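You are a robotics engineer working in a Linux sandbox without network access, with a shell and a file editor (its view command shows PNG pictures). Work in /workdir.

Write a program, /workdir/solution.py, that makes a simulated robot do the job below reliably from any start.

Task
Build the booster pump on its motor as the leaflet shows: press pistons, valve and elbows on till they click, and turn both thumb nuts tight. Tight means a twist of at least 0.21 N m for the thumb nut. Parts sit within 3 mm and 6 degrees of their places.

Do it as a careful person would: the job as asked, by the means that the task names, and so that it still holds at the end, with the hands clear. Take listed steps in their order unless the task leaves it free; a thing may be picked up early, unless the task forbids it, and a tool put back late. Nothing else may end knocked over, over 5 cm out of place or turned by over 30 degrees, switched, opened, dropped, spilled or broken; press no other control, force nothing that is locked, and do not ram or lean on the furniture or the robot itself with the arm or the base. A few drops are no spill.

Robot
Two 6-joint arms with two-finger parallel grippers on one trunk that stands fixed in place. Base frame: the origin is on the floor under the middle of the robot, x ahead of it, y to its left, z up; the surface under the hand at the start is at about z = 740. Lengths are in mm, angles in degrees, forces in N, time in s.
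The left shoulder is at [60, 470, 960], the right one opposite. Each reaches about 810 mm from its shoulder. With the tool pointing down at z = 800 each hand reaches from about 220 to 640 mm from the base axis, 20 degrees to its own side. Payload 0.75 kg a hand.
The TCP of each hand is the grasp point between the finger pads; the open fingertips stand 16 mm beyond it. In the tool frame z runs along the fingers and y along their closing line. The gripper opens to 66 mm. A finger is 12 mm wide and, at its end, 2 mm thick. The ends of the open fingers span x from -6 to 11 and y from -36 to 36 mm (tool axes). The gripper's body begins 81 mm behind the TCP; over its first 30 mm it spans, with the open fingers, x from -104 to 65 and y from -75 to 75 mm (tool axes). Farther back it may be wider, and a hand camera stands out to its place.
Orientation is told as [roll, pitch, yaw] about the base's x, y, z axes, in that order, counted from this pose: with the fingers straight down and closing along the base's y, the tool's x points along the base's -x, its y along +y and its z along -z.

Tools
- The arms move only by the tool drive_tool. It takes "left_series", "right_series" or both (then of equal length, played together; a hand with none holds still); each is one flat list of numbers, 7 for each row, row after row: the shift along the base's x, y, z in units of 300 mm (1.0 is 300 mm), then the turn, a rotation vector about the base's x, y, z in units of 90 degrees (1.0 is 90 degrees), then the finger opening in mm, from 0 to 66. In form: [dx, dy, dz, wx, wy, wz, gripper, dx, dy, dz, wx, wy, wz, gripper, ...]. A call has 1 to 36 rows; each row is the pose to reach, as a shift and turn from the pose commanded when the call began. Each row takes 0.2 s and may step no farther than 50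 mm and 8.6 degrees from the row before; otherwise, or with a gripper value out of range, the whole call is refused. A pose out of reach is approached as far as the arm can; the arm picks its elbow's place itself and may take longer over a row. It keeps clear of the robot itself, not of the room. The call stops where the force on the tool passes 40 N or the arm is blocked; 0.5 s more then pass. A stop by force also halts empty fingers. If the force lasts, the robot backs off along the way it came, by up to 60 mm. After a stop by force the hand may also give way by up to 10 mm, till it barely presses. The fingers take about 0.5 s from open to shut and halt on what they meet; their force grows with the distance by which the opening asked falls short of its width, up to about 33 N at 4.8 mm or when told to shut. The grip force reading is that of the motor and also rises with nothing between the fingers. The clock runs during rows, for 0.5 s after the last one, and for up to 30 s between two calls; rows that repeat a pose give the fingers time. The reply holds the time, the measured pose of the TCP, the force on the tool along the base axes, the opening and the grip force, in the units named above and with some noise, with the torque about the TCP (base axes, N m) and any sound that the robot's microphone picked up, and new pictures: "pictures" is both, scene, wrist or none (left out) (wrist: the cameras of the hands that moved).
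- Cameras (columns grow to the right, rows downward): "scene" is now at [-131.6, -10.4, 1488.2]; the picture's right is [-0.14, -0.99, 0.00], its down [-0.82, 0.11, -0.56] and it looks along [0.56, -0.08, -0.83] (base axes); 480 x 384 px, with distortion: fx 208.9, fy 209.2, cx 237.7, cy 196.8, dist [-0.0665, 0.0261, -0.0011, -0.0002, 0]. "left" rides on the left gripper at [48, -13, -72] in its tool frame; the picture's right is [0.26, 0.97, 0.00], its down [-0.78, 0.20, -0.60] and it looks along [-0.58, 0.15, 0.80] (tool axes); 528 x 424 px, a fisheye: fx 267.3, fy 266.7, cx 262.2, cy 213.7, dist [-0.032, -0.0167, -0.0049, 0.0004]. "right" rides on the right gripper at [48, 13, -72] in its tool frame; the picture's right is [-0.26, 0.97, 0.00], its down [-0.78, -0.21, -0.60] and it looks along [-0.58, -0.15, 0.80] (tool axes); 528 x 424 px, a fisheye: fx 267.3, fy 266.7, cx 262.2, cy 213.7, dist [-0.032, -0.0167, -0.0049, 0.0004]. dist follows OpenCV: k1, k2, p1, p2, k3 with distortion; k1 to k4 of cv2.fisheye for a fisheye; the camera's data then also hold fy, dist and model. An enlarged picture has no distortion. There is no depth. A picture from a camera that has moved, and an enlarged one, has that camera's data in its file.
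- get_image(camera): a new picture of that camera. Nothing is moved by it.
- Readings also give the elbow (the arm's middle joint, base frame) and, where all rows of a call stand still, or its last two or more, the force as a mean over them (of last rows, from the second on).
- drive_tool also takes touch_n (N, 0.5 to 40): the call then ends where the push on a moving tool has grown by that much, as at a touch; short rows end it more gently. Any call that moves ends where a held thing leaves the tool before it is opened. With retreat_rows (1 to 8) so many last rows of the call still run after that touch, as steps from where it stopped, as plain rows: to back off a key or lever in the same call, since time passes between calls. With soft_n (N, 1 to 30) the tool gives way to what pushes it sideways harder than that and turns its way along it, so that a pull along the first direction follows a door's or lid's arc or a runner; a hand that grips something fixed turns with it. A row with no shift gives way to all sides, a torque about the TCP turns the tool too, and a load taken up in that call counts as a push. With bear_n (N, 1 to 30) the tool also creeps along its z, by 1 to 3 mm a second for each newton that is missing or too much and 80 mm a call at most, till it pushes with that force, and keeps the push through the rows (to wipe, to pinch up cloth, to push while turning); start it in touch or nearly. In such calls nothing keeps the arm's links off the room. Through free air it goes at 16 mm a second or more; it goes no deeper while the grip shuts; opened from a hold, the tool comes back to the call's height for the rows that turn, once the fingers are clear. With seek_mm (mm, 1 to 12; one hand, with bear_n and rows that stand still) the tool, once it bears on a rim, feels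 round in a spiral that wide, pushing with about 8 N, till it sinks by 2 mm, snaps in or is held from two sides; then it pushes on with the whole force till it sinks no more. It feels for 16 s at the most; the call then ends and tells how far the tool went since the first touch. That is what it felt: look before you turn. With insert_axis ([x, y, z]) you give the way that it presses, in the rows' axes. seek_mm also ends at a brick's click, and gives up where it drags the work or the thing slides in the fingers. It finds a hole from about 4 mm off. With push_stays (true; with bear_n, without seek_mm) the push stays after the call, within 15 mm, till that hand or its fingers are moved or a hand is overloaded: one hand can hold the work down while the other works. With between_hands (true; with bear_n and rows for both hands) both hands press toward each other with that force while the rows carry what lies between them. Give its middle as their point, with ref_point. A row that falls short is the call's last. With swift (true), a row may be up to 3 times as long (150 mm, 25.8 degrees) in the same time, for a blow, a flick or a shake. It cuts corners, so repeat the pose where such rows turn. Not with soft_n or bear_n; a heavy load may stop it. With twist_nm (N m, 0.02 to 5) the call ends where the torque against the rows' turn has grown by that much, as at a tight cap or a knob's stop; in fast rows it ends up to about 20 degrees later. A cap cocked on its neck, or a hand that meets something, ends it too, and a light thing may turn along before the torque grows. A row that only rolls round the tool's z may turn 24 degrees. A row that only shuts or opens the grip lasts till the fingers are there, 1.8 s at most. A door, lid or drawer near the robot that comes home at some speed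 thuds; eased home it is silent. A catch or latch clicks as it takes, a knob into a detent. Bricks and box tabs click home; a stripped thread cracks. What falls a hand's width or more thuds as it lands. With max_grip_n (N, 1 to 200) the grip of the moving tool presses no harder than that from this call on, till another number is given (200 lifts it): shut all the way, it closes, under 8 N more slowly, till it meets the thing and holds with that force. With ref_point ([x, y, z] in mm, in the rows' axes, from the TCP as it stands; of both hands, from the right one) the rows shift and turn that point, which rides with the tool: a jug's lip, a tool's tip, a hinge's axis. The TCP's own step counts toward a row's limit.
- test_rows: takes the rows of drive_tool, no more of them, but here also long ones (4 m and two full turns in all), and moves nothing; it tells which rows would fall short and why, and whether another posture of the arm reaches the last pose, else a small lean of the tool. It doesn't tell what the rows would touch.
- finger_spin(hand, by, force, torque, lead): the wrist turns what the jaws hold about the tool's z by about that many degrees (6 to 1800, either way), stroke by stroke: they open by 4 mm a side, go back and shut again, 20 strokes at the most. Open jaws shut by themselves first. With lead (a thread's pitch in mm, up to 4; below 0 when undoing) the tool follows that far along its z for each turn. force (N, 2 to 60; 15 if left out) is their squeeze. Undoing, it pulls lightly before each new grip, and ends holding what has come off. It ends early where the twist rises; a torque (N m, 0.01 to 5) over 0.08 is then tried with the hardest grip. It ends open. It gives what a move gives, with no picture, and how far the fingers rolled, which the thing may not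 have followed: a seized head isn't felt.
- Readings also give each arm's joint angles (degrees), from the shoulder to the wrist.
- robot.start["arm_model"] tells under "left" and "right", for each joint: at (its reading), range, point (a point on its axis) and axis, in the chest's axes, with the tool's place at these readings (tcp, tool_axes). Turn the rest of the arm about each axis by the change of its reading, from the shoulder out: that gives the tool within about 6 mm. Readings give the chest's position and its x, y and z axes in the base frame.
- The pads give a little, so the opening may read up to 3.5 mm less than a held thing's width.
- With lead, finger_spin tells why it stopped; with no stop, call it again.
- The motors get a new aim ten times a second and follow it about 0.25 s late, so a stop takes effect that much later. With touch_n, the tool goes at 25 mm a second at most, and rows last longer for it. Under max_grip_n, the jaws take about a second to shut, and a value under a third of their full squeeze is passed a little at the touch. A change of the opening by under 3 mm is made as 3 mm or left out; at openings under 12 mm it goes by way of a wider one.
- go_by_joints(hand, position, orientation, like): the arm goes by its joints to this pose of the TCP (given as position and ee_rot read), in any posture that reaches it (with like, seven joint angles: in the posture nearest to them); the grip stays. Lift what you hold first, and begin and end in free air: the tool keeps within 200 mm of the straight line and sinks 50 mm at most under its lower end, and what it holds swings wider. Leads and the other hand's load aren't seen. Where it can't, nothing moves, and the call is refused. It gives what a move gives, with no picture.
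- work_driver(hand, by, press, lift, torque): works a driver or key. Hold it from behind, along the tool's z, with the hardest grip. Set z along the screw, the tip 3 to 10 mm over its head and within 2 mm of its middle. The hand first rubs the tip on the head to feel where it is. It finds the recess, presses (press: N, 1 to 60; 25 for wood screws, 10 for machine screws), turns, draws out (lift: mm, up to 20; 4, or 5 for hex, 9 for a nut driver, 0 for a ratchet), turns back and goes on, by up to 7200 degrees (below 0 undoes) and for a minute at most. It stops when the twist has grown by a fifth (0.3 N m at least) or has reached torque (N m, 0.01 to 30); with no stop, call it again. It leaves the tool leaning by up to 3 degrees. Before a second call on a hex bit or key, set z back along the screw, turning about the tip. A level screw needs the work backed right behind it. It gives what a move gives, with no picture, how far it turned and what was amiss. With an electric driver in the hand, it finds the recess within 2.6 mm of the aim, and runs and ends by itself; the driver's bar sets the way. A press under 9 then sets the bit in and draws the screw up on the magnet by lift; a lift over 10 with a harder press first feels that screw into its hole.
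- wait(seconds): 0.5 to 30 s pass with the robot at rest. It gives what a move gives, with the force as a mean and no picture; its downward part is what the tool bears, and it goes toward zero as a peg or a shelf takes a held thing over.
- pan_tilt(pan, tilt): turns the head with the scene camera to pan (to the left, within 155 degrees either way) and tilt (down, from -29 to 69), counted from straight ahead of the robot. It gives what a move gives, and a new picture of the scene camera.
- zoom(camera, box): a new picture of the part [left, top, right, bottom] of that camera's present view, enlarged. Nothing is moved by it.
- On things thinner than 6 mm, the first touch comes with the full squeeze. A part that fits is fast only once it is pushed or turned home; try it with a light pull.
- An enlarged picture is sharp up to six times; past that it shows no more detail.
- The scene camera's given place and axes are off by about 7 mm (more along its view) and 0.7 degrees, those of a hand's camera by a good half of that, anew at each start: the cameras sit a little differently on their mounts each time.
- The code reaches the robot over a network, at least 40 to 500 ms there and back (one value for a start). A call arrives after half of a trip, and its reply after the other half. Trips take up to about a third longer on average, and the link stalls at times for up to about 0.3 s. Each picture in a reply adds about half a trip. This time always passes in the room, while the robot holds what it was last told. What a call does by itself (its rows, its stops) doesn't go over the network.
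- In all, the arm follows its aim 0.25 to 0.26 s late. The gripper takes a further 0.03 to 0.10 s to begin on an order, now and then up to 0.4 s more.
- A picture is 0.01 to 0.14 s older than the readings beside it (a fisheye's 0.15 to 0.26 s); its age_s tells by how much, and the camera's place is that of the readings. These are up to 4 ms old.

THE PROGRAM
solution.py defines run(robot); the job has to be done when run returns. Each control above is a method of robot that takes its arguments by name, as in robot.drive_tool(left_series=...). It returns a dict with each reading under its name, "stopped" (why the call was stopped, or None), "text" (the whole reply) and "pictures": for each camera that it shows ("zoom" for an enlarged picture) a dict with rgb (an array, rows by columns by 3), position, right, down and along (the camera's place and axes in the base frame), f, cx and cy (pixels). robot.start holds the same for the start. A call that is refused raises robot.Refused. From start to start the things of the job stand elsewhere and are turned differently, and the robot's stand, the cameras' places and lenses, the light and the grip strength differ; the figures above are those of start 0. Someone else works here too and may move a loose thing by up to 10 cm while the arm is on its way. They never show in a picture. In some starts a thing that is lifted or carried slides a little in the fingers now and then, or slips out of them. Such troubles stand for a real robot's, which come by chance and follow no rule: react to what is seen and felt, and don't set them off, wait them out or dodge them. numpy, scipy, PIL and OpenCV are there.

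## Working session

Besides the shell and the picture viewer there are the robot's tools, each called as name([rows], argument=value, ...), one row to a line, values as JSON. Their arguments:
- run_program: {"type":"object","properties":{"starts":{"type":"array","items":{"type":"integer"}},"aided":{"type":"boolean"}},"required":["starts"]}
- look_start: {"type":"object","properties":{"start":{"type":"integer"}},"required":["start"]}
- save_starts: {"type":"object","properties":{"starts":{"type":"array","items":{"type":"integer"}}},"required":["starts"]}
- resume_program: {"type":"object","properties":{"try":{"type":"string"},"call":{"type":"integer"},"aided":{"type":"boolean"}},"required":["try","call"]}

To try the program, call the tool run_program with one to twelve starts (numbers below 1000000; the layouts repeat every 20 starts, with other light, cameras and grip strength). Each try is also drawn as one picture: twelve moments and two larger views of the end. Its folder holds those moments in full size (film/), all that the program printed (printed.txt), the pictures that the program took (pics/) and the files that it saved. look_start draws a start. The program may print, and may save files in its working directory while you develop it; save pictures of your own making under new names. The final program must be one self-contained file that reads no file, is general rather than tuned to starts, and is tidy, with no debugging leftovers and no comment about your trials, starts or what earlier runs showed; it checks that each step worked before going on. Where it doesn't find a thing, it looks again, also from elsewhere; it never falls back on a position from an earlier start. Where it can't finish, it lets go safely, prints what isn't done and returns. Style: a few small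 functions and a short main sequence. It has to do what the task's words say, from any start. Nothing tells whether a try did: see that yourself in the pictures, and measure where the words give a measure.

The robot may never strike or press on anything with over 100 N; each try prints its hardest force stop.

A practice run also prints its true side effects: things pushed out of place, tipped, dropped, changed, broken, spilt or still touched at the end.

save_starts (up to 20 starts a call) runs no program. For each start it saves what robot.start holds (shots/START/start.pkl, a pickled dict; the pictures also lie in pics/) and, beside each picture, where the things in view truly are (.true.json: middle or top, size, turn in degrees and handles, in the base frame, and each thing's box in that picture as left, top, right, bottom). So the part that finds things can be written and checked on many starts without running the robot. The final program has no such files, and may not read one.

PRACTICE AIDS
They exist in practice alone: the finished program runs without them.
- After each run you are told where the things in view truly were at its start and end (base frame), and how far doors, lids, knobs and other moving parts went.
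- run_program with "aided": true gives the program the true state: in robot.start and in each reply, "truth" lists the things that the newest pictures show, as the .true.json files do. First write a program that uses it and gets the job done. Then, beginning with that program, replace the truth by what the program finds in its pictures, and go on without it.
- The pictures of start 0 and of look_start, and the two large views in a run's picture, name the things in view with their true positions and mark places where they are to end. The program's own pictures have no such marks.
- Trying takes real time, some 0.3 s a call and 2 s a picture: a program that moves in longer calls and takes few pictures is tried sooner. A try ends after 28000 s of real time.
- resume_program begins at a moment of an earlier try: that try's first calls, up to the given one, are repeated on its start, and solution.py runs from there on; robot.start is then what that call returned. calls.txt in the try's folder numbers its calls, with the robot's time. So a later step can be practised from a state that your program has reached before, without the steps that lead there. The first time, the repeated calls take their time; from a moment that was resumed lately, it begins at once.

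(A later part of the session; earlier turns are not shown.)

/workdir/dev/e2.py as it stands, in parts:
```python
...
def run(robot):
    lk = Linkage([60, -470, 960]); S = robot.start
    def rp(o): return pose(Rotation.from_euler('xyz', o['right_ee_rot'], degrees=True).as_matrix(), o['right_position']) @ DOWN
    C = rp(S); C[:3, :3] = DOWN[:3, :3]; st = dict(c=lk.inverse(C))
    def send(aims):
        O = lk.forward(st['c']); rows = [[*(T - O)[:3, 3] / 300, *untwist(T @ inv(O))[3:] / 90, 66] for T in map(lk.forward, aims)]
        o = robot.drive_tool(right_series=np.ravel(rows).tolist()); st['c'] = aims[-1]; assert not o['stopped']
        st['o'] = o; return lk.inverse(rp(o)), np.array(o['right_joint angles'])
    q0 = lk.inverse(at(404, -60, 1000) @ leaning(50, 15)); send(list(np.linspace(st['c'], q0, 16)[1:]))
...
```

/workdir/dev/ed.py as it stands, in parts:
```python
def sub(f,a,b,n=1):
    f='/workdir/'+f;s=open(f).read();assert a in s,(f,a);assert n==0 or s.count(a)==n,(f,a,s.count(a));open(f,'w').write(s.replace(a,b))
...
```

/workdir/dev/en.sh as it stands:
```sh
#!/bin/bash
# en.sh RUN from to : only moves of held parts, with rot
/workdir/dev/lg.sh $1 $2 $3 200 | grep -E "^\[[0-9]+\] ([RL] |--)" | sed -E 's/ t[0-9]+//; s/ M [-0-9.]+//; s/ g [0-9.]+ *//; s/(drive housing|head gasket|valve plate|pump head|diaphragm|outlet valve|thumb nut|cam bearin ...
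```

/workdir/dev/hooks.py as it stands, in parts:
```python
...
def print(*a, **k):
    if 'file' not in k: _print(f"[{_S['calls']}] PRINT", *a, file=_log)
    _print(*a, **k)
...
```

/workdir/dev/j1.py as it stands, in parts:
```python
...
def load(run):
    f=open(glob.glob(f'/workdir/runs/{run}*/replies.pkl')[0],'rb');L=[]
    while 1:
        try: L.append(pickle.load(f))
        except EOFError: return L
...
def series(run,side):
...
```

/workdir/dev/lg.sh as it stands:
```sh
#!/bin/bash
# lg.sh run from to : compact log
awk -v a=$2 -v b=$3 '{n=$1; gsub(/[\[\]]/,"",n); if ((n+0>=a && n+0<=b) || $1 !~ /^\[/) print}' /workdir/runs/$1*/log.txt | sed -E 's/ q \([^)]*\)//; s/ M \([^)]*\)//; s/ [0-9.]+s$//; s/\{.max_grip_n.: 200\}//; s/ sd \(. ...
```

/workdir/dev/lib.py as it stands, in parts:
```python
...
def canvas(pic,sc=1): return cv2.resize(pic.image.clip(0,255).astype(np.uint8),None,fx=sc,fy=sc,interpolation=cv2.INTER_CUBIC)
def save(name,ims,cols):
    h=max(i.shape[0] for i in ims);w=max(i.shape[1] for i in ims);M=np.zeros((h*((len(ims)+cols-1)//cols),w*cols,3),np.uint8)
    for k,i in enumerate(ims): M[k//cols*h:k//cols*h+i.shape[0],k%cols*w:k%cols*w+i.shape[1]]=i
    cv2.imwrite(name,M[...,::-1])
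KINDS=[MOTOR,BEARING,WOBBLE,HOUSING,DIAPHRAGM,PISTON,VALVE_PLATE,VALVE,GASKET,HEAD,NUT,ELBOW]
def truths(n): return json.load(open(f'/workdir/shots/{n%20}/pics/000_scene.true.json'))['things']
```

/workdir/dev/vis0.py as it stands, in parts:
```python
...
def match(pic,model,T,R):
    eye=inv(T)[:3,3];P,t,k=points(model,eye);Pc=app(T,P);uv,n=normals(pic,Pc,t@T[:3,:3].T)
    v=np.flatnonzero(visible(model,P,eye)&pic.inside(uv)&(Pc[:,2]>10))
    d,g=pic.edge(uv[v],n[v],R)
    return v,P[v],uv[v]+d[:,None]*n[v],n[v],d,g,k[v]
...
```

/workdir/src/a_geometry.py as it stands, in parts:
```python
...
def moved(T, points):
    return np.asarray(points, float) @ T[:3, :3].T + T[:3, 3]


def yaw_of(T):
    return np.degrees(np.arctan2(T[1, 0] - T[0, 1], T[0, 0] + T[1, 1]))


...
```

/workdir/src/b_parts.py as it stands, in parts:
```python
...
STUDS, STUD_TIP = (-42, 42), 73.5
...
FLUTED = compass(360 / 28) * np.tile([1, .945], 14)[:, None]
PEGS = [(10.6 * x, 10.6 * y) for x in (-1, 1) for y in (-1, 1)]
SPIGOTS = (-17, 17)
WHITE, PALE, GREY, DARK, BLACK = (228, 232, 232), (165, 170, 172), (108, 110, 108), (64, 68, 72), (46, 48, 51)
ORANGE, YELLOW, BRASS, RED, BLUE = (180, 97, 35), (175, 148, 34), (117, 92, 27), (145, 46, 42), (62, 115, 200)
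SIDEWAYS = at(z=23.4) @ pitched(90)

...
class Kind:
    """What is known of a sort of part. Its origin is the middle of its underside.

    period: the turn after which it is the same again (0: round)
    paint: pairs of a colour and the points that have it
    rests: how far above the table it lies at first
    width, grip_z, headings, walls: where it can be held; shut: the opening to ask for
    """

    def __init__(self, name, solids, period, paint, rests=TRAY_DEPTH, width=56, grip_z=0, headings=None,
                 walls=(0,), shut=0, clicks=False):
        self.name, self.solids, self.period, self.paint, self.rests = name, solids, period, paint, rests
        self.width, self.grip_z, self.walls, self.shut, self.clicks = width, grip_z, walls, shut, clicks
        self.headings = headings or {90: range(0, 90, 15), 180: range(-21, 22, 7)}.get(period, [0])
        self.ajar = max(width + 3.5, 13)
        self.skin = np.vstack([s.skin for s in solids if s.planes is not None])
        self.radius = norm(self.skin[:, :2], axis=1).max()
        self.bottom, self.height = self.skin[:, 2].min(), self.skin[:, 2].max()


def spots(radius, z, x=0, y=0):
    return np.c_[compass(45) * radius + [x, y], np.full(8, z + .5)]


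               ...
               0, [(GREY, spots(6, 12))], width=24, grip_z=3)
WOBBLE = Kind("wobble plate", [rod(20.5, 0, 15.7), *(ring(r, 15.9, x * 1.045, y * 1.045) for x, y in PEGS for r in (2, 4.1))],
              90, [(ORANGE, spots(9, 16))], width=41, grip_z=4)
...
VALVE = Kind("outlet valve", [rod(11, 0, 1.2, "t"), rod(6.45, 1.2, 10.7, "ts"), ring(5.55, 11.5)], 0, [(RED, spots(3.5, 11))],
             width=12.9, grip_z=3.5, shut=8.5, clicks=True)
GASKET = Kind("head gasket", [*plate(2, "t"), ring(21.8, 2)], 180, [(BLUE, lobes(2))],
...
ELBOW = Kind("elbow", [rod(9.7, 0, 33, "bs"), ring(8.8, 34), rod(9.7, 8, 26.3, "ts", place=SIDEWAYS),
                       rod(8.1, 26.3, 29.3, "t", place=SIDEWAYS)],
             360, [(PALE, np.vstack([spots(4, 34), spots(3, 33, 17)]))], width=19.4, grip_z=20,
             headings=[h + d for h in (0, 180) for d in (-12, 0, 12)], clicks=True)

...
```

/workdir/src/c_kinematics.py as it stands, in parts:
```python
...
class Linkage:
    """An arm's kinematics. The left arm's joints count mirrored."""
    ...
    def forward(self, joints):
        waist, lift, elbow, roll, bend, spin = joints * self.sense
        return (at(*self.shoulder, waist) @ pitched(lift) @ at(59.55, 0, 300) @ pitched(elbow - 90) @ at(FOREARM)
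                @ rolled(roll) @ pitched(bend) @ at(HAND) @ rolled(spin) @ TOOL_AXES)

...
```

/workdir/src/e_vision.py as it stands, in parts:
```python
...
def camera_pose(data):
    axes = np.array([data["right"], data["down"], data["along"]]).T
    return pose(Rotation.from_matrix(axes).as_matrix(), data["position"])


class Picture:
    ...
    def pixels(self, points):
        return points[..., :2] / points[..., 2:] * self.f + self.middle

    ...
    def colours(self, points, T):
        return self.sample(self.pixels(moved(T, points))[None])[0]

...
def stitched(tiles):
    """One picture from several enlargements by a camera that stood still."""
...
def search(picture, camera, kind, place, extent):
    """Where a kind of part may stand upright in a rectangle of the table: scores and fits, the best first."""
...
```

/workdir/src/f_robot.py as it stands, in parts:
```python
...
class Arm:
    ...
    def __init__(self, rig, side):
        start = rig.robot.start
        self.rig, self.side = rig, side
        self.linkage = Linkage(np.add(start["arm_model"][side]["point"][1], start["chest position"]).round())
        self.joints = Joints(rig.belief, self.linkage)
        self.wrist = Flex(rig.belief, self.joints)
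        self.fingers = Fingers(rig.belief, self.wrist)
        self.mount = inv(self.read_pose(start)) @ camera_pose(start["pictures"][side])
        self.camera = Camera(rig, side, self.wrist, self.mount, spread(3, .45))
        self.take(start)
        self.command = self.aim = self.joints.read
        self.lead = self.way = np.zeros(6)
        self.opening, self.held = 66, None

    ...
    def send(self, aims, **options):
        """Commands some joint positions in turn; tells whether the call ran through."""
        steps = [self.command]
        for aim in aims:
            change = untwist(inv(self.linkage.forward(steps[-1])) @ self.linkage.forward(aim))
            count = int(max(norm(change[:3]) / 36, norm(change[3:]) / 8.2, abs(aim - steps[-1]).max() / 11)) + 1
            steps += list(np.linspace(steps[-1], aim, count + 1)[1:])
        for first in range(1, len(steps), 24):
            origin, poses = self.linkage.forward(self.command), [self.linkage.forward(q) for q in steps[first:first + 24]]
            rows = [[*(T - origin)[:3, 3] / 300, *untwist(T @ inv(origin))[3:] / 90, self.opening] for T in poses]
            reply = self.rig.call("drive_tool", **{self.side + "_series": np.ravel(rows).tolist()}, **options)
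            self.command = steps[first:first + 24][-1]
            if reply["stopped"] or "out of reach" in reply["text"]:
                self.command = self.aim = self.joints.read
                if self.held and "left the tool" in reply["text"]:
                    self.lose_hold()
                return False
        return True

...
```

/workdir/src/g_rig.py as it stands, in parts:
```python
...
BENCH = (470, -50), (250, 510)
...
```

View /workdir/runs/036_start8/film.png

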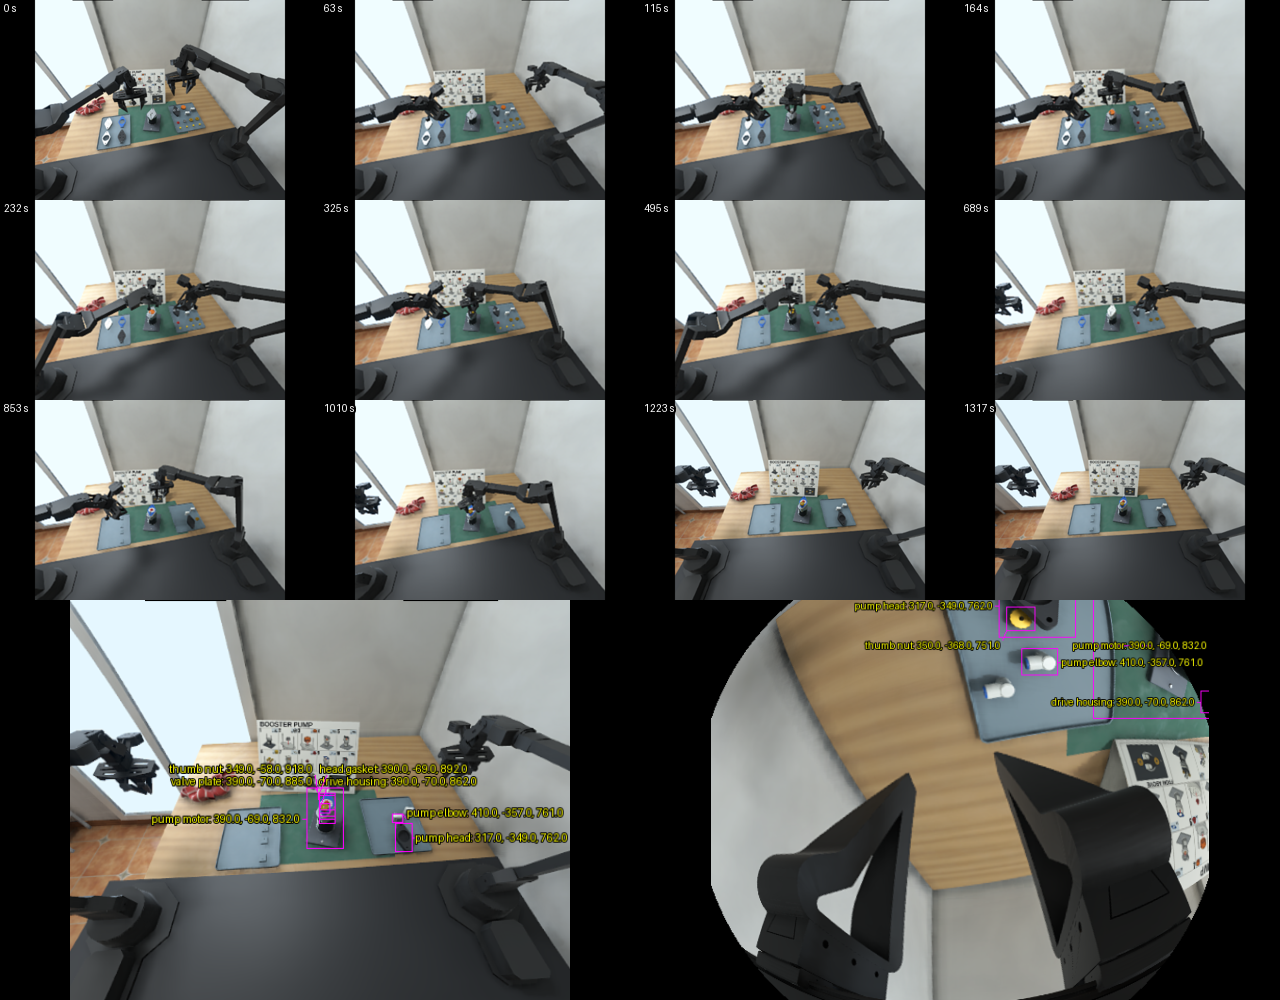

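```bash
cd /workdir && dev/lg.sh 036_start8 719 792 220 | grep "R t" | sed -E 's/ rot \([^)]*\)//; s/Fingers to/to/' | cut -c1-120 | head -44; cd dev; python3 - <<'E'
from j1 import *
S=series('036_start8','right');lk=Linkage([60,-470,960])
for b in S:
    if 776<=b['i']<=793 and b['n']: print(b['i'],b['n'],'cmd',b['c'],'c-q',b['c']-b['q'],'dz',round((lk.forward(b['c'])-lk.forward(b['q']))[2,3],1))
E
```

```text
[723] R t959 to (353.3 -58.5 946.0) err (0.0 1.3 8.4) F (-0.2 -2.0 -0.3) M 0.0 g 42.0 
[725] R t961 to (353.4 -58.5 937.0) err (-0.3 -0.1 4.2) F (0.2 0.4 0.6) M -0.04 g 42.0 
[726] R t962 to (353.4 -58.5 937.0) err (-0.2 -0.6 0.5) F (0.2 0.2 1.0) M 0.01 g 42.0 
[727] R t963 to (353.4 -58.5 937.0) err (0.2 -0.6 -1.6) F (0.1 -0.4 1.4) M -0.02 g 42.0 
[728] R t964 to (353.4 -58.5 937.0) err (0.2 -0.6 -1.7) F (0.3 -0.7 -0.9) M 0.0 g 42.0 
[729] R t965 to (353.4 -58.5 923.0) err (-0.2 1.2 -2.9) F (2.0 5.0 0.0) M 0.01 g 42.0 
[730] R t967 tips (352.4 -57.5 918.3) F (2.9 5.2 0.3) M 0.01 g 28.2 {'max_grip_n': 6}
[732] R t976 tips (352.3 -56.5 919.9) F (2.3 5.3 -0.6) M 0.01 g 26.6 
[733] R t978 tips (352.1 -56.7 920.0) F (3.0 3.0 -0.6) M 0.02 g 41.6 
[735] R t987 tips (351.8 -59.9 917.2) F (2.8 5.2 0.0) M -0.05 g 41.6 
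[737] R t988 to (353.4 -58.6 920.2) err (0.9 0.5 -0.0) F (4.4 4.1 -0.1) M -0.03 g 41.6 
[738] R t990 tips (353.1 -57.3 920.4) F (2.8 5.0 0.0) M -0.02 g 28.4 {'max_grip_n': 6}
[740] R t1000 tips (352.4 -58.3 923.2) F (-1.0 -0.5 -2.2) M 0.05 g 26.6 
[741] R t1001 tips (352.1 -57.7 923.4) F (0.7 2.0 0.0) M 0.01 g 41.6 
[743] R t1010 tips (353.1 -58.0 918.3) F (0.9 3.1 -1.4) M -0.04 g 41.6 
[745] R t1013 tips (352.7 -57.5 918.4) F (4.0 6.7 -0.7) M -0.01 g 28.6 {'max_grip_n': 6}
[747] R t1022 tips (352.4 -58.2 923.5) F (2.7 2.7 4.2) M 0.05 g 26.6 
[748] R t1024 tips (352.3 -58.2 923.6) F (0.7 0.3 -0.8) M 0.02 g 41.8 
[750] R t1033 tips (353.1 -59.0 917.8) F (0.3 0.5 -1.2) M -0.02 g 41.8 
[752] R t1035 to (353.1 -58.6 918.8) err (1.0 0.1 0.7) F (2.7 5.7 -0.1) M -0.05 g 41.8 
[753] R t1037 tips (353.0 -57.3 919.6) F (3.1 4.3 -0.2) M 0.0 g 28.6 {'max_grip_n': 6}
[755] R t1046 tips (352.2 -58.5 921.5) F (0.8 1.9 1.0) M 0.04 g 26.6 
[756] R t1047 tips (352.2 -58.4 921.7) F (-0.1 -0.2 -0.6) M 0.01 g 41.6 
[758] R t1057 tips (351.3 -59.2 917.2) F (0.3 1.6 -0.5) M 0.01 g 41.6 
[760] R t1058 to (353.2 -58.5 918.1) err (0.1 1.1 -0.9) F (3.7 4.5 0.3) M 0.01 g 41.6 
[761] R t1060 tips (353.2 -57.2 917.3) F (2.9 5.4 -1.2) M 0.0 g 28.6 {'max_grip_n': 6}
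[763] R t1070 tips (352.3 -58.7 921.3) F (-2.5 -2.4 -1.5) M 0.05 g 26.6 
[764] R t1071 tips (352.4 -58.5 921.6) F (-1.0 -2.5 -1.7) M 0.02 g 41.6 
[766] R t1080 tips (354.8 -58.9 916.8) F (1.8 1.9 -1.5) M -0.03 g 41.6 
[768] R t1082 to (353.2 -58.5 917.4) err (1.1 -0.4 -0.8) F (4.6 5.5 0.1) M 0.01 g 41.6 
[769] R t1084 tips (351.4 -58.2 916.5) F (3.9 4.9 -0.1) M -0.01 g 28.6 {'max_grip_n': 6}
[771] R t1093 tips (352.4 -57.6 921.5) F (1.6 1.9 1.9) M 0.03 g 26.6 
[772] R t1094 tips (352.0 -57.8 921.1) F (2.3 3.9 1.4) M 0.03 g 41.6 
[774] R t1104 tips (351.1 -59.0 916.4) F (0.2 0.1 -1.2) M -0.03 g 41.6 
[776] R t1105 to (353.1 -58.5 916.6) err (0.6 0.9 0.3) F (3.9 4.0 -0.1) M -0.04 g 41.6 
[777] R t1107 tips (353.7 -57.0 916.8) F (3.3 6.4 -0.6) M -0.01 g 28.6 {'max_grip_n': 6}
[779] R t1117 tips (352.2 -58.2 919.0) F (1.4 1.1 2.6) M 0.04 g 26.6 
[780] R t1118 tips (352.2 -57.0 919.1) F (2.0 3.2 0.2) M 0.02 g 41.6 
[782] R t1127 tips (353.7 -59.7 913.9) F (2.7 2.5 -0.1) M 0.0 g 41.6 
[784] R t1129 to (353.1 -58.5 915.9) err (-0.1 0.1 -1.4) F (2.8 4.8 -0.1) M -0.03 g 41.6 
[785] R t1131 tips (352.1 -57.8 915.3) F (2.3 4.4 -0.4) M 0.01 g 28.6 {'max_grip_n': 6}
[787] R t1141 tips (352.2 -59.6 921.0) F (0.2 -1.8 -0.4) M 0.07 g 26.8 
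[788] R t1142 tips (352.3 -57.6 921.0) F (0.7 2.1 0.1) M -0.01 g 41.8 
[790] R t1151 tips (353.7 -57.1 915.5) F (1.8 2.0 -0.4) M 0.02 g 41.8 
776 1 cmd [ 67.37  21.6   84.12   0.16  69.78 174.45] c-q [ 12.18  -8.97  14.23   0.43  -8.26 321.01] dz 2.7
777 2 cmd [ 67.37  21.6   84.12   0.16  69.78 174.45] c-q [ 12.12  -8.89  14.05   0.46  -7.94 321.05] dz 2.9
778 24 cmd [68.65 24.   80.61 -3.68 73.25 -2.6 ] c-q [ 13.2   -7.25  12.14  -2.16  -5.15 -36.54] dz -0.4
779 16 cmd [ 67.23  23.46  81.43   0.25  73.4  114.63] c-q [ 12.12  -7.72  12.97   1.02  -6.46 -38.61] dz -1.1
780 2 cmd [ 67.23  23.46  81.43   0.25  73.4  114.63] c-q [ 12.13  -7.75  13.03   0.8   -6.28 -38.96] dz -1.2
781 24 cmd [ 69.04  22.61  82.98  -3.6   69.8  -62.62] c-q [ 13.37  -8.69  13.75  -2.43  -7.67 -36.94] dz 3.7
782 16 cmd [ 67.2   22.    83.89   0.58  70.27 174.34] c-q [ 12.25  -8.79  13.77   0.61  -7.88 320.98] dz 3.7
784 1 cmd [ 67.53  21.58  84.23   0.81  69.52 174.4 ] c-q [ 12.57  -9.06  13.97   0.46  -8.28 321.12] dz 4.9
785 2 cmd [ 67.53  21.58  84.23   0.81  69.52 174.4 ] c-q [ 12.52  -8.73  13.58   0.32  -7.87 321.  ] dz 4.1
786 24 cmd [68.8  24.76 80.5  -4.   73.26 -2.49] c-q [ 13.08  -6.17  12.05  -1.64  -4.82 -36.66] dz -9.2
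787 16 cmd [ 67.45  23.42  81.21  -0.    73.47 114.84] c-q [ 12.41  -7.5   12.7    0.81  -6.69 -38.34] dz -1.7
788 2 cmd [ 67.45  23.42  81.21  -0.    73.47 114.84] c-q [ 12.28  -7.5   12.7    0.82  -6.25 -39.07] dz -1.7
789 24 cmd [ 69.25  22.56  82.79  -3.87  69.87 -62.4 ] c-q [ 13.35  -8.5   13.42  -2.37  -7.45 -37.04] dz 3.7
790 16 cmd [ 67.42  21.94  83.71   0.32  70.32 174.55] c-q [ 12.22  -8.75  13.71   0.52  -7.45 320.62] dz 3.5
792 2 cmd [ 67.42  21.94  83.71   0.32  70.32 174.55] c-q [ 12.05  -8.71  13.69   0.59  -7.88 321.13] dz 3.3
793 24 cmd [68.7  24.26 80.3  -3.57 73.82 -3.03] c-q [11.82 -6.53 11.4  -3.35 -3.42 47.21] dz -3.0
```

```bash
cd /workdir/dev; python3 - <<'E'
from j1 import *
L=load('036_start8')
C=None
for i in range(736,794):
    n,kw,o=L[i]
    if n=='drive_tool':
        r=np.reshape(kw['right_series'],(-1,7));C=(0 if C is None else C)+r[-1,:3]*300
        print(i,len(r),'cmd',C.round(1),'zrange',(r[:,2].min()*300).round(1),(r[:,2].max()*300).round(1),'read',np.subtract(o['right_position'],[350,-60,930]).round(1),np.array(o['right_joint angles'])[[0,1,3,4,5,6]],o['right_opening'])
    if i>767:break
print([(j['range']) for j in [{'range':r} for r in L[0][2]['arm_model']['right']['range']]])
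E
grep -h "diaphragm to" ../runs/036_start{0,5,8}/log.txt | sed -E 's/.* g ([0-9.]+).*/\1/' | uniq -c | tr '\n' ' '; dev_=1; /workdir/dev/lg.sh 036_start8 668 682 150 | grep -v "  fit"
```

```text
737 1 cmd [1.2 0.9 2.9] zrange 2.9 2.9 read [-0.9  2.8  6.8] [  55.1   30.1   70.2   -0.4   77.8 -146.4] 41.6
738 2 cmd [1.2 0.9 2.9] zrange 0.0 0.0 read [-2.1  3.6  7. ] [  55.3   30.    70.2   -0.4   77.7 -146.4] 28.4
739 24 cmd [ 5.4  5.6 -3.4] zrange -6.4 -6.2 read [ 3.9  6.9 10.2] [55.4 31.4 67.3 -1.6 79.5 34. ] 28.2
740 16 cmd [1.7 0.9 1.4] zrange 4.8 5.0 read [0.7 1.6 9.8] [ 55.   31.   67.9  -0.5  80.6 152.8] 26.6
741 2 cmd [1.7 0.9 1.4] zrange 0.0 0.0 read [ 0.4  2.1 10. ] [ 55.   31.   67.9  -0.3  80.4 153. ] 41.6
742 24 cmd [1.6 6.9 1.3] zrange -5.3 2.0 read [0.  7.9 4.6] [ 55.7  31.2  68.8  -1.1  78.  -26. ] 41.6
743 16 cmd [0.7 0.7 1.1] zrange -0.2 -0.0 read [-1.8  3.   4.9] [  55.1   30.7   69.4    0.1   78.7 -146.8] 41.6
745 2 cmd [0.7 0.7 1.1] zrange 0.0 0.0 read [-2.5  3.5  5.1] [  55.2   30.6   69.5    0.    78.6 -146.8] 28.6
746 24 cmd [5.6 3.4 1.1] zrange -5.1 0.1 read [4.  6.8 9.8] [55.5 31.4 67.3 -1.8 79.5 33.8] 26.6
747 16 cmd [1.8 0.3 0.9] zrange -0.2 0.0 read [ 0.6  1.7 10.1] [ 55.1  31.1  67.9  -0.7  80.6 153.1] 26.6
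748 2 cmd [1.8 0.3 0.9] zrange 0.0 0.0 read [ 0.5  1.7 10.2] [ 55.1  31.   67.9  -0.7  80.6 153.3] 41.8
749 24 cmd [1.8 6.5 0.7] zrange -5.3 1.9 read [2.3 7.3 4.8] [ 55.5  31.5  68.1  -1.4  78.8 -25.8] 41.8
750 16 cmd [0.9 0.3 0.5] zrange -0.2 -0.0 read [-1.9  2.2  4.4] [  55.1   30.8   69.3   -0.2   79.1 -146.3] 41.8
752 1 cmd [-0.2  1.   1.7] zrange 1.2 1.2 read [-1.2  2.7  6.4] [  55.    30.7   69.2    0.    79.  -146.7] 41.8
753 2 cmd [-0.2  1.   1.7] zrange 0.0 0.0 read [-2.3  3.7  6.5] [  55.1   30.6   69.3    0.2   78.9 -147.2] 28.6
754 24 cmd [ 4.   4.1 -0.2] zrange -9.2 -2.0 read [2.6 6.2 8.2] [55.5 31.3 67.9 -1.5 79.2 33.6] 28.6
755 16 cmd [ 0.6  0.3 -0.5] zrange -0.2 0.0 read [0.4 1.4 8.1] [ 55.   31.   68.3  -0.6  80.1 152.8] 26.6
756 2 cmd [ 0.6  0.3 -0.5] zrange 0.0 0.0 read [0.3 1.4 8.3] [ 55.   31.   68.3  -0.6  80.1 153.4] 41.6
757 24 cmd [ 0.7  6.7 -0.7] zrange -5.4 -0.3 read [0.6 7.2 2.6] [ 55.6  31.2  69.1  -1.2  77.7 -25.8] 41.6
758 16 cmd [-0.2  0.5 -1. ] zrange -0.2 -0.0 read [-3.7  1.9  3.8] [  55.2   30.6   69.8    0.    78.8 -146.6] 41.6
760 1 cmd [ 1.7  1.  -0.2] zrange 0.8 0.8 read [-1.6  3.5  3.7] [  55.1   30.4   70.2    0.    77.6 -146.7] 41.6
761 2 cmd [ 1.7  1.  -0.2] zrange 0.0 0.0 read [-1.7  3.7  3.8] [  55.2   30.3   70.3   -0.1   77.4 -146.8] 28.6
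762 24 cmd [ 6.2  4.9 -5.7] zrange -5.6 -5.4 read [4.  6.8 8.2] [55.5 31.4 67.7 -1.7 79.  33.6] 26.6
763 16 cmd [ 2.7  0.5 -0.8] zrange 4.8 5.0 read [0.4 1.2 7.9] [ 55.1  31.   68.4  -0.8  80.  153. ] 26.6
764 2 cmd [ 2.7  0.5 -0.8] zrange 0.0 0.0 read [0.5 1.4 8.2] [ 55.1  31.   68.3  -0.7  80.1 153.2] 41.6
765 24 cmd [ 1.9  6.8 -0.8] zrange -7.2 0.0 read [1.5 7.6 2.6] [ 55.5  31.3  68.9  -1.1  77.7 -25.9] 41.6
766 16 cmd [ 1.7  0.2 -1. ] zrange -0.2 -0.0 read [-0.2  2.2  3.4] [  54.9   30.8   69.5    0.    78.5 -146.5] 41.6
768 1 cmd [-2.1  1.8 -0.5] zrange 0.5 0.5 read [-0.9  2.2  3.2] [  54.9   30.8   69.6    0.1   78.5 -146.9] 41.6
[[-175.0, 175.0], [-104.0, 70.0], [0.0, 0.0], [2.0, 178.0], [-175.0, 175.0], [-105.0, 126.0], [-175.0, 175.0]]
     27 54.3      21 54.4      16 53.0 [668] R t882 thumb nut to (345.6 -421.1 789.2) err (-0.7 -2.2 -2.2) rot (-0.5 0.3 -0.2) F (0.0 -0.2 -2.1) M 0.0 g 26.2 
[670] -- thread_on
[671] R t884 thumb nut to (345.6 -423.8 802.0) err (0.4 0.6 -1.0) rot (0.1 0.1 -0.0) F (0.1 0.2 -3.0) M -0.01 g 26.2 
[672] STOPPED stopped in row 7 (right hand): the held thing left the tool; the commanded pose is now the measured one
[672] TEXT stopped in row 7 (right hand): the held thing left the tool; the commanded pose is now the measured one
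[672] PRINT Trouble: the thumb nut slipped out of the fingers.
[672] -- stand_back
[673] L t891 Fingers to (380.0 470.0 990.0) err (4.3 4.1 2.1) rot (1.1 -0.4 1.1) F (1.3 -1.1 -0.3) M -0.01 g 13.4 
[674] R t895 Fingers to (380.0 -470.0 990.0) err (7.6 -3.4 -4.6) rot (-2.9 -0.8 -1.9) F (2.0 -0.1 -1.3) M -0.01 g 0.0 
[674] -- find
[682] found scene thumb nut (381 -387 745) (3)
[682] plan right thumb nut 1.6 lean 5 heading -0
```

```bash
cd /workdir/dev; cat > f1.py <<'E'
# found vs truth at the start; and where picks really were
from lib import *
import re
for run in sys.argv[1:]:
  for d in sorted(glob.glob(f'/workdir/runs/{run}*')):
    n=int(d.split('start')[-1]);tr=truths(n);out=[]
    for l in open(d+'/log.txt'):
        m=re.match(r'\[(\d+)\] found (\w+) (.*) \((\S+) (\S+) (\S+)\) \((\S+)\)',l)
        if m:
            p=np.array([float(m[4]),float(m[5])]);c=[norm(p-t['middle'][:2]) for t in tr if m[3] in t['name']]
            if not c or min(c)>7: out.append(f"[{m[1]}] {m[3]} {p} off {min(c,default=-1):.0f}")
    print(d.split('/')[-1],out)
E
python3 f1.py 036; python3 -c "
import json;print(json.load(open('/workdir/shots/0/pics/000_scene.true.json'))['things'][0])"
```

```text
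{'name': 'pump motor', 'centre': [400.0, 9.0, 832.0], 'size': [160.0, 120.0, 185.0], 'yaw': -31.0, 'tilt': 0, 'foot_top_z': [740.0, 925.0], 'box': [197, 157, 237, 213]}Traceback (most recent call last):
  File "/workdir/dev/f1.py", line 10, in <module>
    p=np.array([float(m[4]),float(m[5])]);c=[norm(p-t['middle'][:2]) for t in tr if m[3] in t['name']]
                                                    ~^^^^^^^^^^
KeyError: 'middle'
```

```bash
cd /workdir/dev; sed -i "s/t\['middle'\]/t['centre']/" f1.py; python3 f1.py 036; cd ..; for s in 0 5 8 12; do grep -c "] found" runs/036_start$s/log.txt; done; grep -h "offsets" runs/036*/log.txt | cut -c1-150
```

```text
036_start0 ['[8] elbow [ 414. -283.] off 11', '[8] elbow [ 447. -338.] off 58']
036_start12 ['[8] motor [523. -62.] off 7', '[8] drive housing [439. 349.] off 9', '[8] valve plate [565. 343.] off 9', '[8] head gasket [561. 239.] off 9', '[8] diaphragm [435. 244.] off 9', '[8] elbow [665. -83.] off 261', '[8] elbow [ 532. -291.] off 15']
036_start5 ['[10] motor [533.  -9.] off 11', '[10] drive housing [451. 337.] off 11', '[10] valve plate [577. 334.] off 12', '[10] wobble plate [ 612. -317.] off 11', '[10] head gasket [576. 230.] off 13', '[10] piston [ 424. -320.] off 11', '[10] thumb nut [ 471. -375.] off 11', '[10] piston [ 427. -268.] off 11', '[10] thumb nut [ 474. -324.] off 11', '[10] piston [ 421. -373.] off 11', '[10] cam bearing [ 477. -271.] off 11', '[10] outlet valve [ 479. -219.] off 11', '[10] pump head [ 588. -240.] off 12', '[10] elbow [ 540. -307.] off 11', '[10] piston [ 432. -216.] off 13', '[10] elbow [ 567. -368.] off 69', '[10] diaphragm [452. 233.] off 14']
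036_start8 ['[10] elbow [ 409. -349.] off 8', '[10] elbow [ 440. -406.] off 57', '[682] thumb nut [ 381. -387.] off 40']
17
17
24
17
[17] offsets (0.19 -0.08 0.29 -2.05 0.21 0.06) label 12.753976 motor (402.8 14.7 851.5 0.1 -0.0 -30.7)
[27] offsets (-0.86 -0.28 -0.02 4.06 -1.86 1.83) label 32.676346 motor (402.9 14.9 851.5 0.1 -0.1 -30.7)
[18] offsets (0.65 -0.23 0.11 -2.05 -3.17 -2.76) label 20.47468 motor (530.2 -66.9 851.2 -0.1 -0.1 19.6)
[28] offsets (-0.44 0.34 -0.47 -0.71 1.44 -0.10) label 30.699062 motor (522.4 -73.2 851.1 -0.1 -0.1 18.9)
[19] offsets (-0.67 -0.20 0.35 0.38 0.94 8.49) label 22.226831 motor (525.8 0.9 851.5 -0.0 -0.2 80.6)
[29] offsets (0.53 0.10 0.03 -0.77 -0.50 -0.18) label 35.284584 motor (524.4 -0.4 851.4 0.0 -0.2 80.4)
[19] offsets (-0.52 -0.05 0.10 2.46 -0.95 0.72) label -13.615528 motor (392.9 -71.4 851.4 0.0 -0.0 -17.0)
[29] offsets (-0.37 0.01 -0.19 -0.03 0.81 -3.23) label -29.203201 motor (392.8 -70.9 851.4 0.0 -0.1 -17.2)
```

```bash
cd /workdir/dev; cat > f2.py <<'E'
from j1 import *
def pano(run):
    L=load(run);tiles=[]
    for n,kw,o in L:
        if n=='zoom' and kw['camera']=='scene': p=dict(o['pictures']['zoom']);p['rgb']=cv2.imdecode(p['rgb'],1);tiles.append(p)
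        elif tiles: break
    return stitched(tiles),camera_pose(tiles[0])
if __name__=='__main__':
  ims=[]
  for run in sys.argv[2:]:
    pic,cam=pano(run);k=next(k for k in KINDS if sys.argv[1] in k.name)
    r=search(pic,cam,k,*BENCH)[:6];print(run,[(round(s,2),round(f.share,2),(cam@f.T)[:3,3].round().tolist(),round(yaw_of(cam@f.T))) for s,f in r])
    for s,f in r:
        u=pic.pixels(moved(f.T,[0,0,k.height/2])).astype(int);im=np.pad(canvas(pic),((60,60),(60,60),(0,0)))[u[1]:u[1]+120,u[0]:u[0]+120];ims.append(cv2.resize(im,(200,200),interpolation=cv2.INTER_CUBIC))
  save('/tmp/m.png',ims,6)
E
python3 f2.py elbow 036_start12 036_start0 036_start5 036_start8
```

```text
036_start12 [(np.float64(0.6), np.float64(0.79), [550.0, -295.0, 743.0], -91), (np.float64(0.6), np.float64(0.61), [686.0, -82.0, 744.0], 86), (np.float64(0.6), np.float64(0.61), [692.0, -82.0, 739.0], 86), (np.float64(0.59), np.float64(0.76), [578.0, -355.0, 743.0], -91), (np.float64(0.58), np.float64(0.62), [742.0, -50.0, 746.0], -1), (np.float64(0.54), np.float64(0.58), [752.0, -50.0, 739.0], -2)]
036_start0 [(np.float64(0.71), np.float64(0.76), [415.0, -288.0, 742.0], -86), (np.float64(0.59), np.float64(0.63), [448.0, -346.0, 742.0], -86), (np.float64(0.52), np.float64(0.56), [415.0, -289.0, 742.0], -117), (np.float64(0.47), np.float64(0.5), [449.0, -346.0, 741.0], -119), (np.float64(0.44), np.float64(0.46), [620.0, 132.0, 746.0], -85), (np.float64(0.43), np.float64(0.44), [747.0, 216.0, 745.0], 12)]
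036_start5 [(np.float64(0.6), np.float64(0.69), [546.0, -311.0, 743.0], -89), (np.float64(0.56), np.float64(0.64), [573.0, -371.0, 743.0], -89), (np.float64(0.45), np.float64(0.49), [709.0, 136.0, 748.0], -86), (np.float64(0.45), np.float64(0.51), [545.0, -311.0, 743.0], -116), (np.float64(0.4), np.float64(0.46), [541.0, -331.0, 743.0], 66), (np.float64(0.38), np.float64(0.43), [567.0, -387.0, 745.0], 61)]
036_start8 [(np.float64(0.63), np.float64(0.75), [405.0, -351.0, 742.0], -89), (np.float64(0.59), np.float64(0.69), [435.0, -409.0, 742.0], -89), (np.float64(0.48), np.float64(0.52), [444.0, -52.0, 743.0], -11), (np.float64(0.48), np.float64(0.57), [405.0, -351.0, 742.0], -119), (np.float64(0.45), np.float64(0.49), [452.0, -53.0, 744.0], 175), (np.float64(0.45), np.float64(0.48), [456.0, -53.0, 740.0], 175)]
```

View /tmp/m.png

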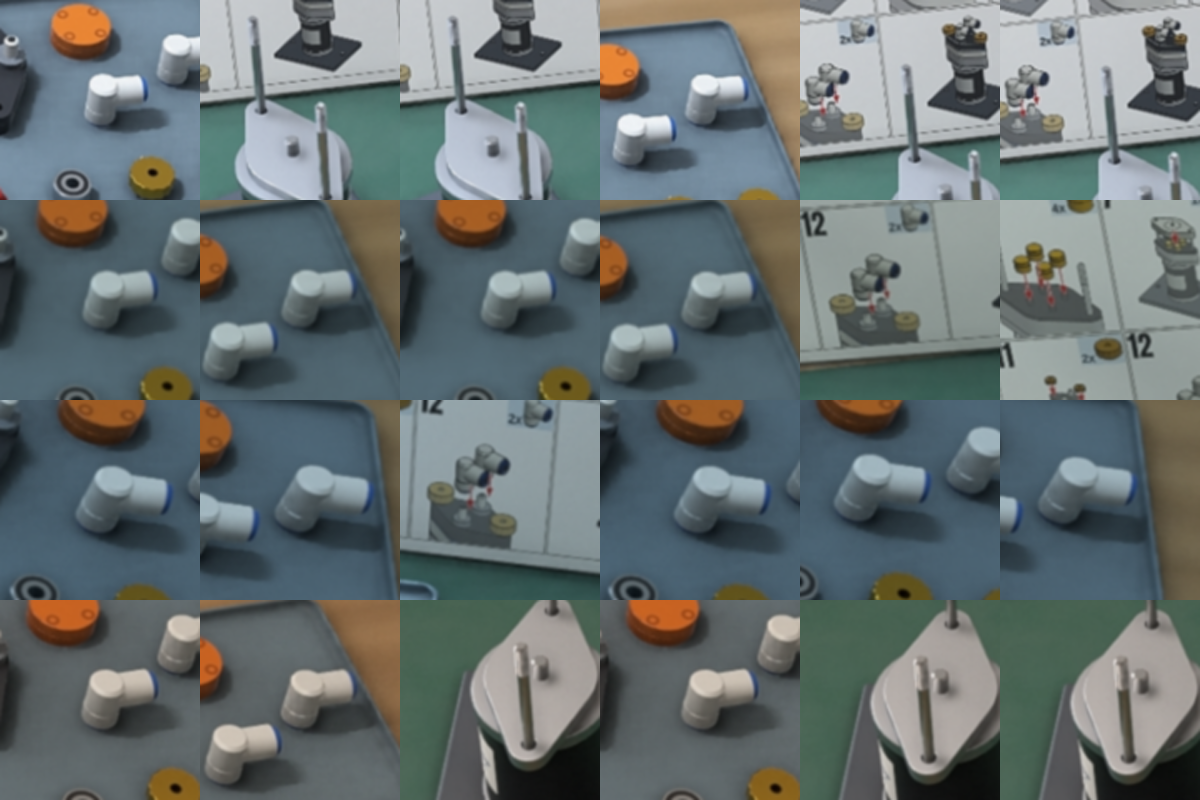

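```bash
cd /workdir/dev && cat ed.py && cp -r ../src /tmp/src_v4 && python3 - <<'E'
from ed import *
sub('b_parts','PEGS = [(10.6 * x, 10.6 * y)','PEGS = [(10.8 * x, 10.8 * y)')
sub('b_parts','x * 1.045, y * 1.045','x * 1.025, y * 1.025')
sub('b_parts','where it can be held; shut: the opening to ask for','where it can be held')
sub('b_parts','walls=(0,), shut=0, clicks=False','walls=(0,), clicks=False')
sub('b_parts','self.width, self.grip_z, self.walls, self.shut, self.clicks = width, grip_z, walls, shut, clicks','self.width, self.grip_z, self.walls, self.clicks = width, grip_z, walls, clicks')
sub('b_parts','grip_z=3.5, shut=8.5, clicks','grip_z=3.5, clicks')
sub('b_parts','''        self.bottom, self.height = self.skin[:, 2].min(), self.skin[:, 2].max()
''','''        self.bottom, self.height = self.skin[:, 2].min(), self.skin[:, 2].max()
        self.on_studs = self.radius > max(STUDS)
''')
sub('b_parts','''360, [(PALE, np.vstack([spots(4, 34), spots(3, 33, 17)]))], width=19.4, grip_z=20,
             headings''','''360, [(PALE, np.vstack([spots(4, 34), spots(3, 33, 17)])), (NAVY, moved(SIDEWAYS, spots(8, 27.6)[3:6]))],
             width=19.4, grip_z=20, headings''')
sub('b_parts','''ORANGE, YELLOW, BRASS, RED, BLUE = (180, 97, 35), (175, 148, 34), (117, 92, 27), (145, 46, 42), (62, 115, 200)
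''','''ORANGE, YELLOW, BRASS, RED = (180, 97, 35), (175, 148, 34), (117, 92, 27), (145, 46, 42)
BLUE, NAVY = (62, 115, 200), (50, 85, 140)
''')
E
cat > /tmp/f3.py <<'E'
import sys; sys.path.insert(0,'/workdir/dev')
from f2 import *
for run in ['036_start12','036_start0','036_start5','036_start8']:
    pic,cam=pano(run);r=search(pic,cam,ELBOW,*BENCH)[:5];print(run,[(round(float(s),2),round(float(f.share),2),(cam@f.T)[:2,3].round().tolist(),round(yaw_of(cam@f.T))) for s,f in r])
    print(pic.colours(ELBOW.paint[1][1],r[0][1].T).round().tolist(),pic.colours(ELBOW.paint[1][1],r[1][1].T).round().tolist())
E
python3 /tmp/f3.py
```

```text
def sub(f,a,b,n=1):
    f='/workdir/'+f;s=open(f).read();assert a in s,(f,a);assert n==0 or s.count(a)==n,(f,a,s.count(a));open(f,'w').write(s.replace(a,b))
def between(f,a,b,new):
    f='/workdir/'+f;s=open(f).read();i=s.index(a);j=s.index(b,i+1) if b else len(s);open(f,'w').write(s[:i]+new+s[j:])
036_start12 [(0.6, 0.79, [550.0, -295.0], -91), (0.6, 0.61, [686.0, -82.0], 86), (0.6, 0.61, [692.0, -82.0], 86), (0.59, 0.76, [578.0, -355.0], -91), (0.58, 0.62, [742.0, -50.0], -1)]Traceback (most recent call last):
  File "<stdin>", line 2, in <module>
  File "/workdir/dev/ed.py", line 2, in sub
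    f='/workdir/'+f;s=open(f).read();assert a in s,(f,a);assert n==0 or s.count(a)==n,(f,a,s.count(a));open(f,'w').write(s.replace(a,b))
                      ~~~~^^^
FileNotFoundError: [Errno 2] No such file or directory: '/workdir/b_parts'
Traceback (most recent call last):
  File "/tmp/f3.py", line 5, in <module>
    print(pic.colours(ELBOW.paint[1][1],r[0][1].T).round().tolist(),pic.colours(ELBOW.paint[1][1],r[1][1].T).round().tolist())
                      ~~~~~~~~~~~^^^
IndexError: list index out of range
```

```bash
cd /workdir/dev && cat > ed.py <<'E'
import glob
def path(f): return '/workdir/'+f if '/' in f else glob.glob(f'/workdir/src/{f}*.py')[0]
def sub(f,a,b,n=1):
    f=path(f);s=open(f).read();assert a in s,(f,a);assert n==0 or s.count(a)==n,(f,a,s.count(a));open(f,'w').write(s.replace(a,b))
def between(f,a,b,new):
    f=path(f);s=open(f).read();i=s.index(a);j=s.index(b,i+1) if b else len(s);open(f,'w').write(s[:i]+new+s[j:])
E
python3 - <<'E'
from ed import *
sub('b','PEGS = [(10.6 * x, 10.6 * y)','PEGS = [(10.8 * x, 10.8 * y)')
sub('b','x * 1.045, y * 1.045','x * 1.025, y * 1.025')
sub('b','where it can be held; shut: the opening to ask for','where it can be held')
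sub('b','walls=(0,), shut=0, clicks=False','walls=(0,), clicks=False')
sub('b','self.width, self.grip_z, self.walls, self.shut, self.clicks = width, grip_z, walls, shut, clicks','self.width, self.grip_z, self.walls, self.clicks = width, grip_z, walls, clicks')
sub('b','grip_z=3.5, shut=8.5, clicks','grip_z=3.5, clicks')
sub('b','''        self.bottom, self.height = self.skin[:, 2].min(), self.skin[:, 2].max()
''','''        self.bottom, self.height = self.skin[:, 2].min(), self.skin[:, 2].max()
        self.is_plate = self.radius > max(STUDS)
''')
sub('b','''360, [(PALE, np.vstack([spots(4, 34), spots(3, 33, 17)]))], width=19.4, grip_z=20,
             headings''','''360, [(PALE, np.vstack([spots(4, 34), spots(3, 33, 17)])), (NAVY, moved(SIDEWAYS, spots(8, 27.6)[3:6]))],
             width=19.4, grip_z=20, headings''')
sub('b','''ORANGE, YELLOW, BRASS, RED, BLUE = (180, 97, 35), (175, 148, 34), (117, 92, 27), (145, 46, 42), (62, 115, 200)
''','''ORANGE, YELLOW, BRASS, RED = (180, 97, 35), (175, 148, 34), (117, 92, 27), (145, 46, 42)
BLUE, NAVY = (62, 115, 200), (50, 85, 140)
''')
E
python3 /tmp/f3.py
```

```text
036_start12 [(0.54, 0.77, [551.0, -295.0], -93), (0.45, 0.73, [579.0, -356.0], -92), (0.36, 0.61, [686.0, -82.0], 86), (0.32, 0.61, [742.0, -50.0], -2), (0.3, 0.54, [735.0, -67.0], 89)]
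[[127.0, 148.0, 178.0], [78.0, 113.0, 173.0], [51.0, 83.0, 137.0]] [[158.0, 174.0, 195.0], [93.0, 123.0, 175.0], [62.0, 90.0, 141.0]]
036_start0 [(0.6, 0.76, [415.0, -288.0], -86), (0.47, 0.64, [447.0, -345.0], -86), (0.37, 0.56, [415.0, -289.0], -117), (0.32, 0.5, [449.0, -346.0], -119), (0.26, 0.46, [620.0, 132.0], -85)]
[[105.0, 124.0, 140.0], [59.0, 83.0, 123.0], [44.0, 66.0, 101.0]] [[119.0, 136.0, 148.0], [67.0, 90.0, 126.0], [48.0, 67.0, 99.0]]
036_start5 [(0.58, 0.7, [547.0, -312.0], -92), (0.45, 0.61, [571.0, -371.0], -97), (0.27, 0.49, [709.0, 136.0], -86), (0.27, 0.43, [567.0, -387.0], 61), (0.24, 0.39, [542.0, -310.0], -67)]
[[106.0, 128.0, 149.0], [51.0, 79.0, 129.0], [36.0, 61.0, 106.0]] [[105.0, 130.0, 164.0], [44.0, 73.0, 123.0], [32.0, 53.0, 83.0]]
036_start8 [(0.48, 0.75, [406.0, -352.0], -90), (0.45, 0.74, [436.0, -411.0], -91), (0.27, 0.52, [445.0, -52.0], -11), (0.26, 0.47, [437.0, -52.0], 87), (0.24, 0.48, [403.0, -350.0], -68)]
[[123.0, 126.0, 133.0], [65.0, 83.0, 118.0], [50.0, 65.0, 97.0]] [[101.0, 106.0, 118.0], [64.0, 78.0, 106.0], [50.0, 62.0, 88.0]]
```

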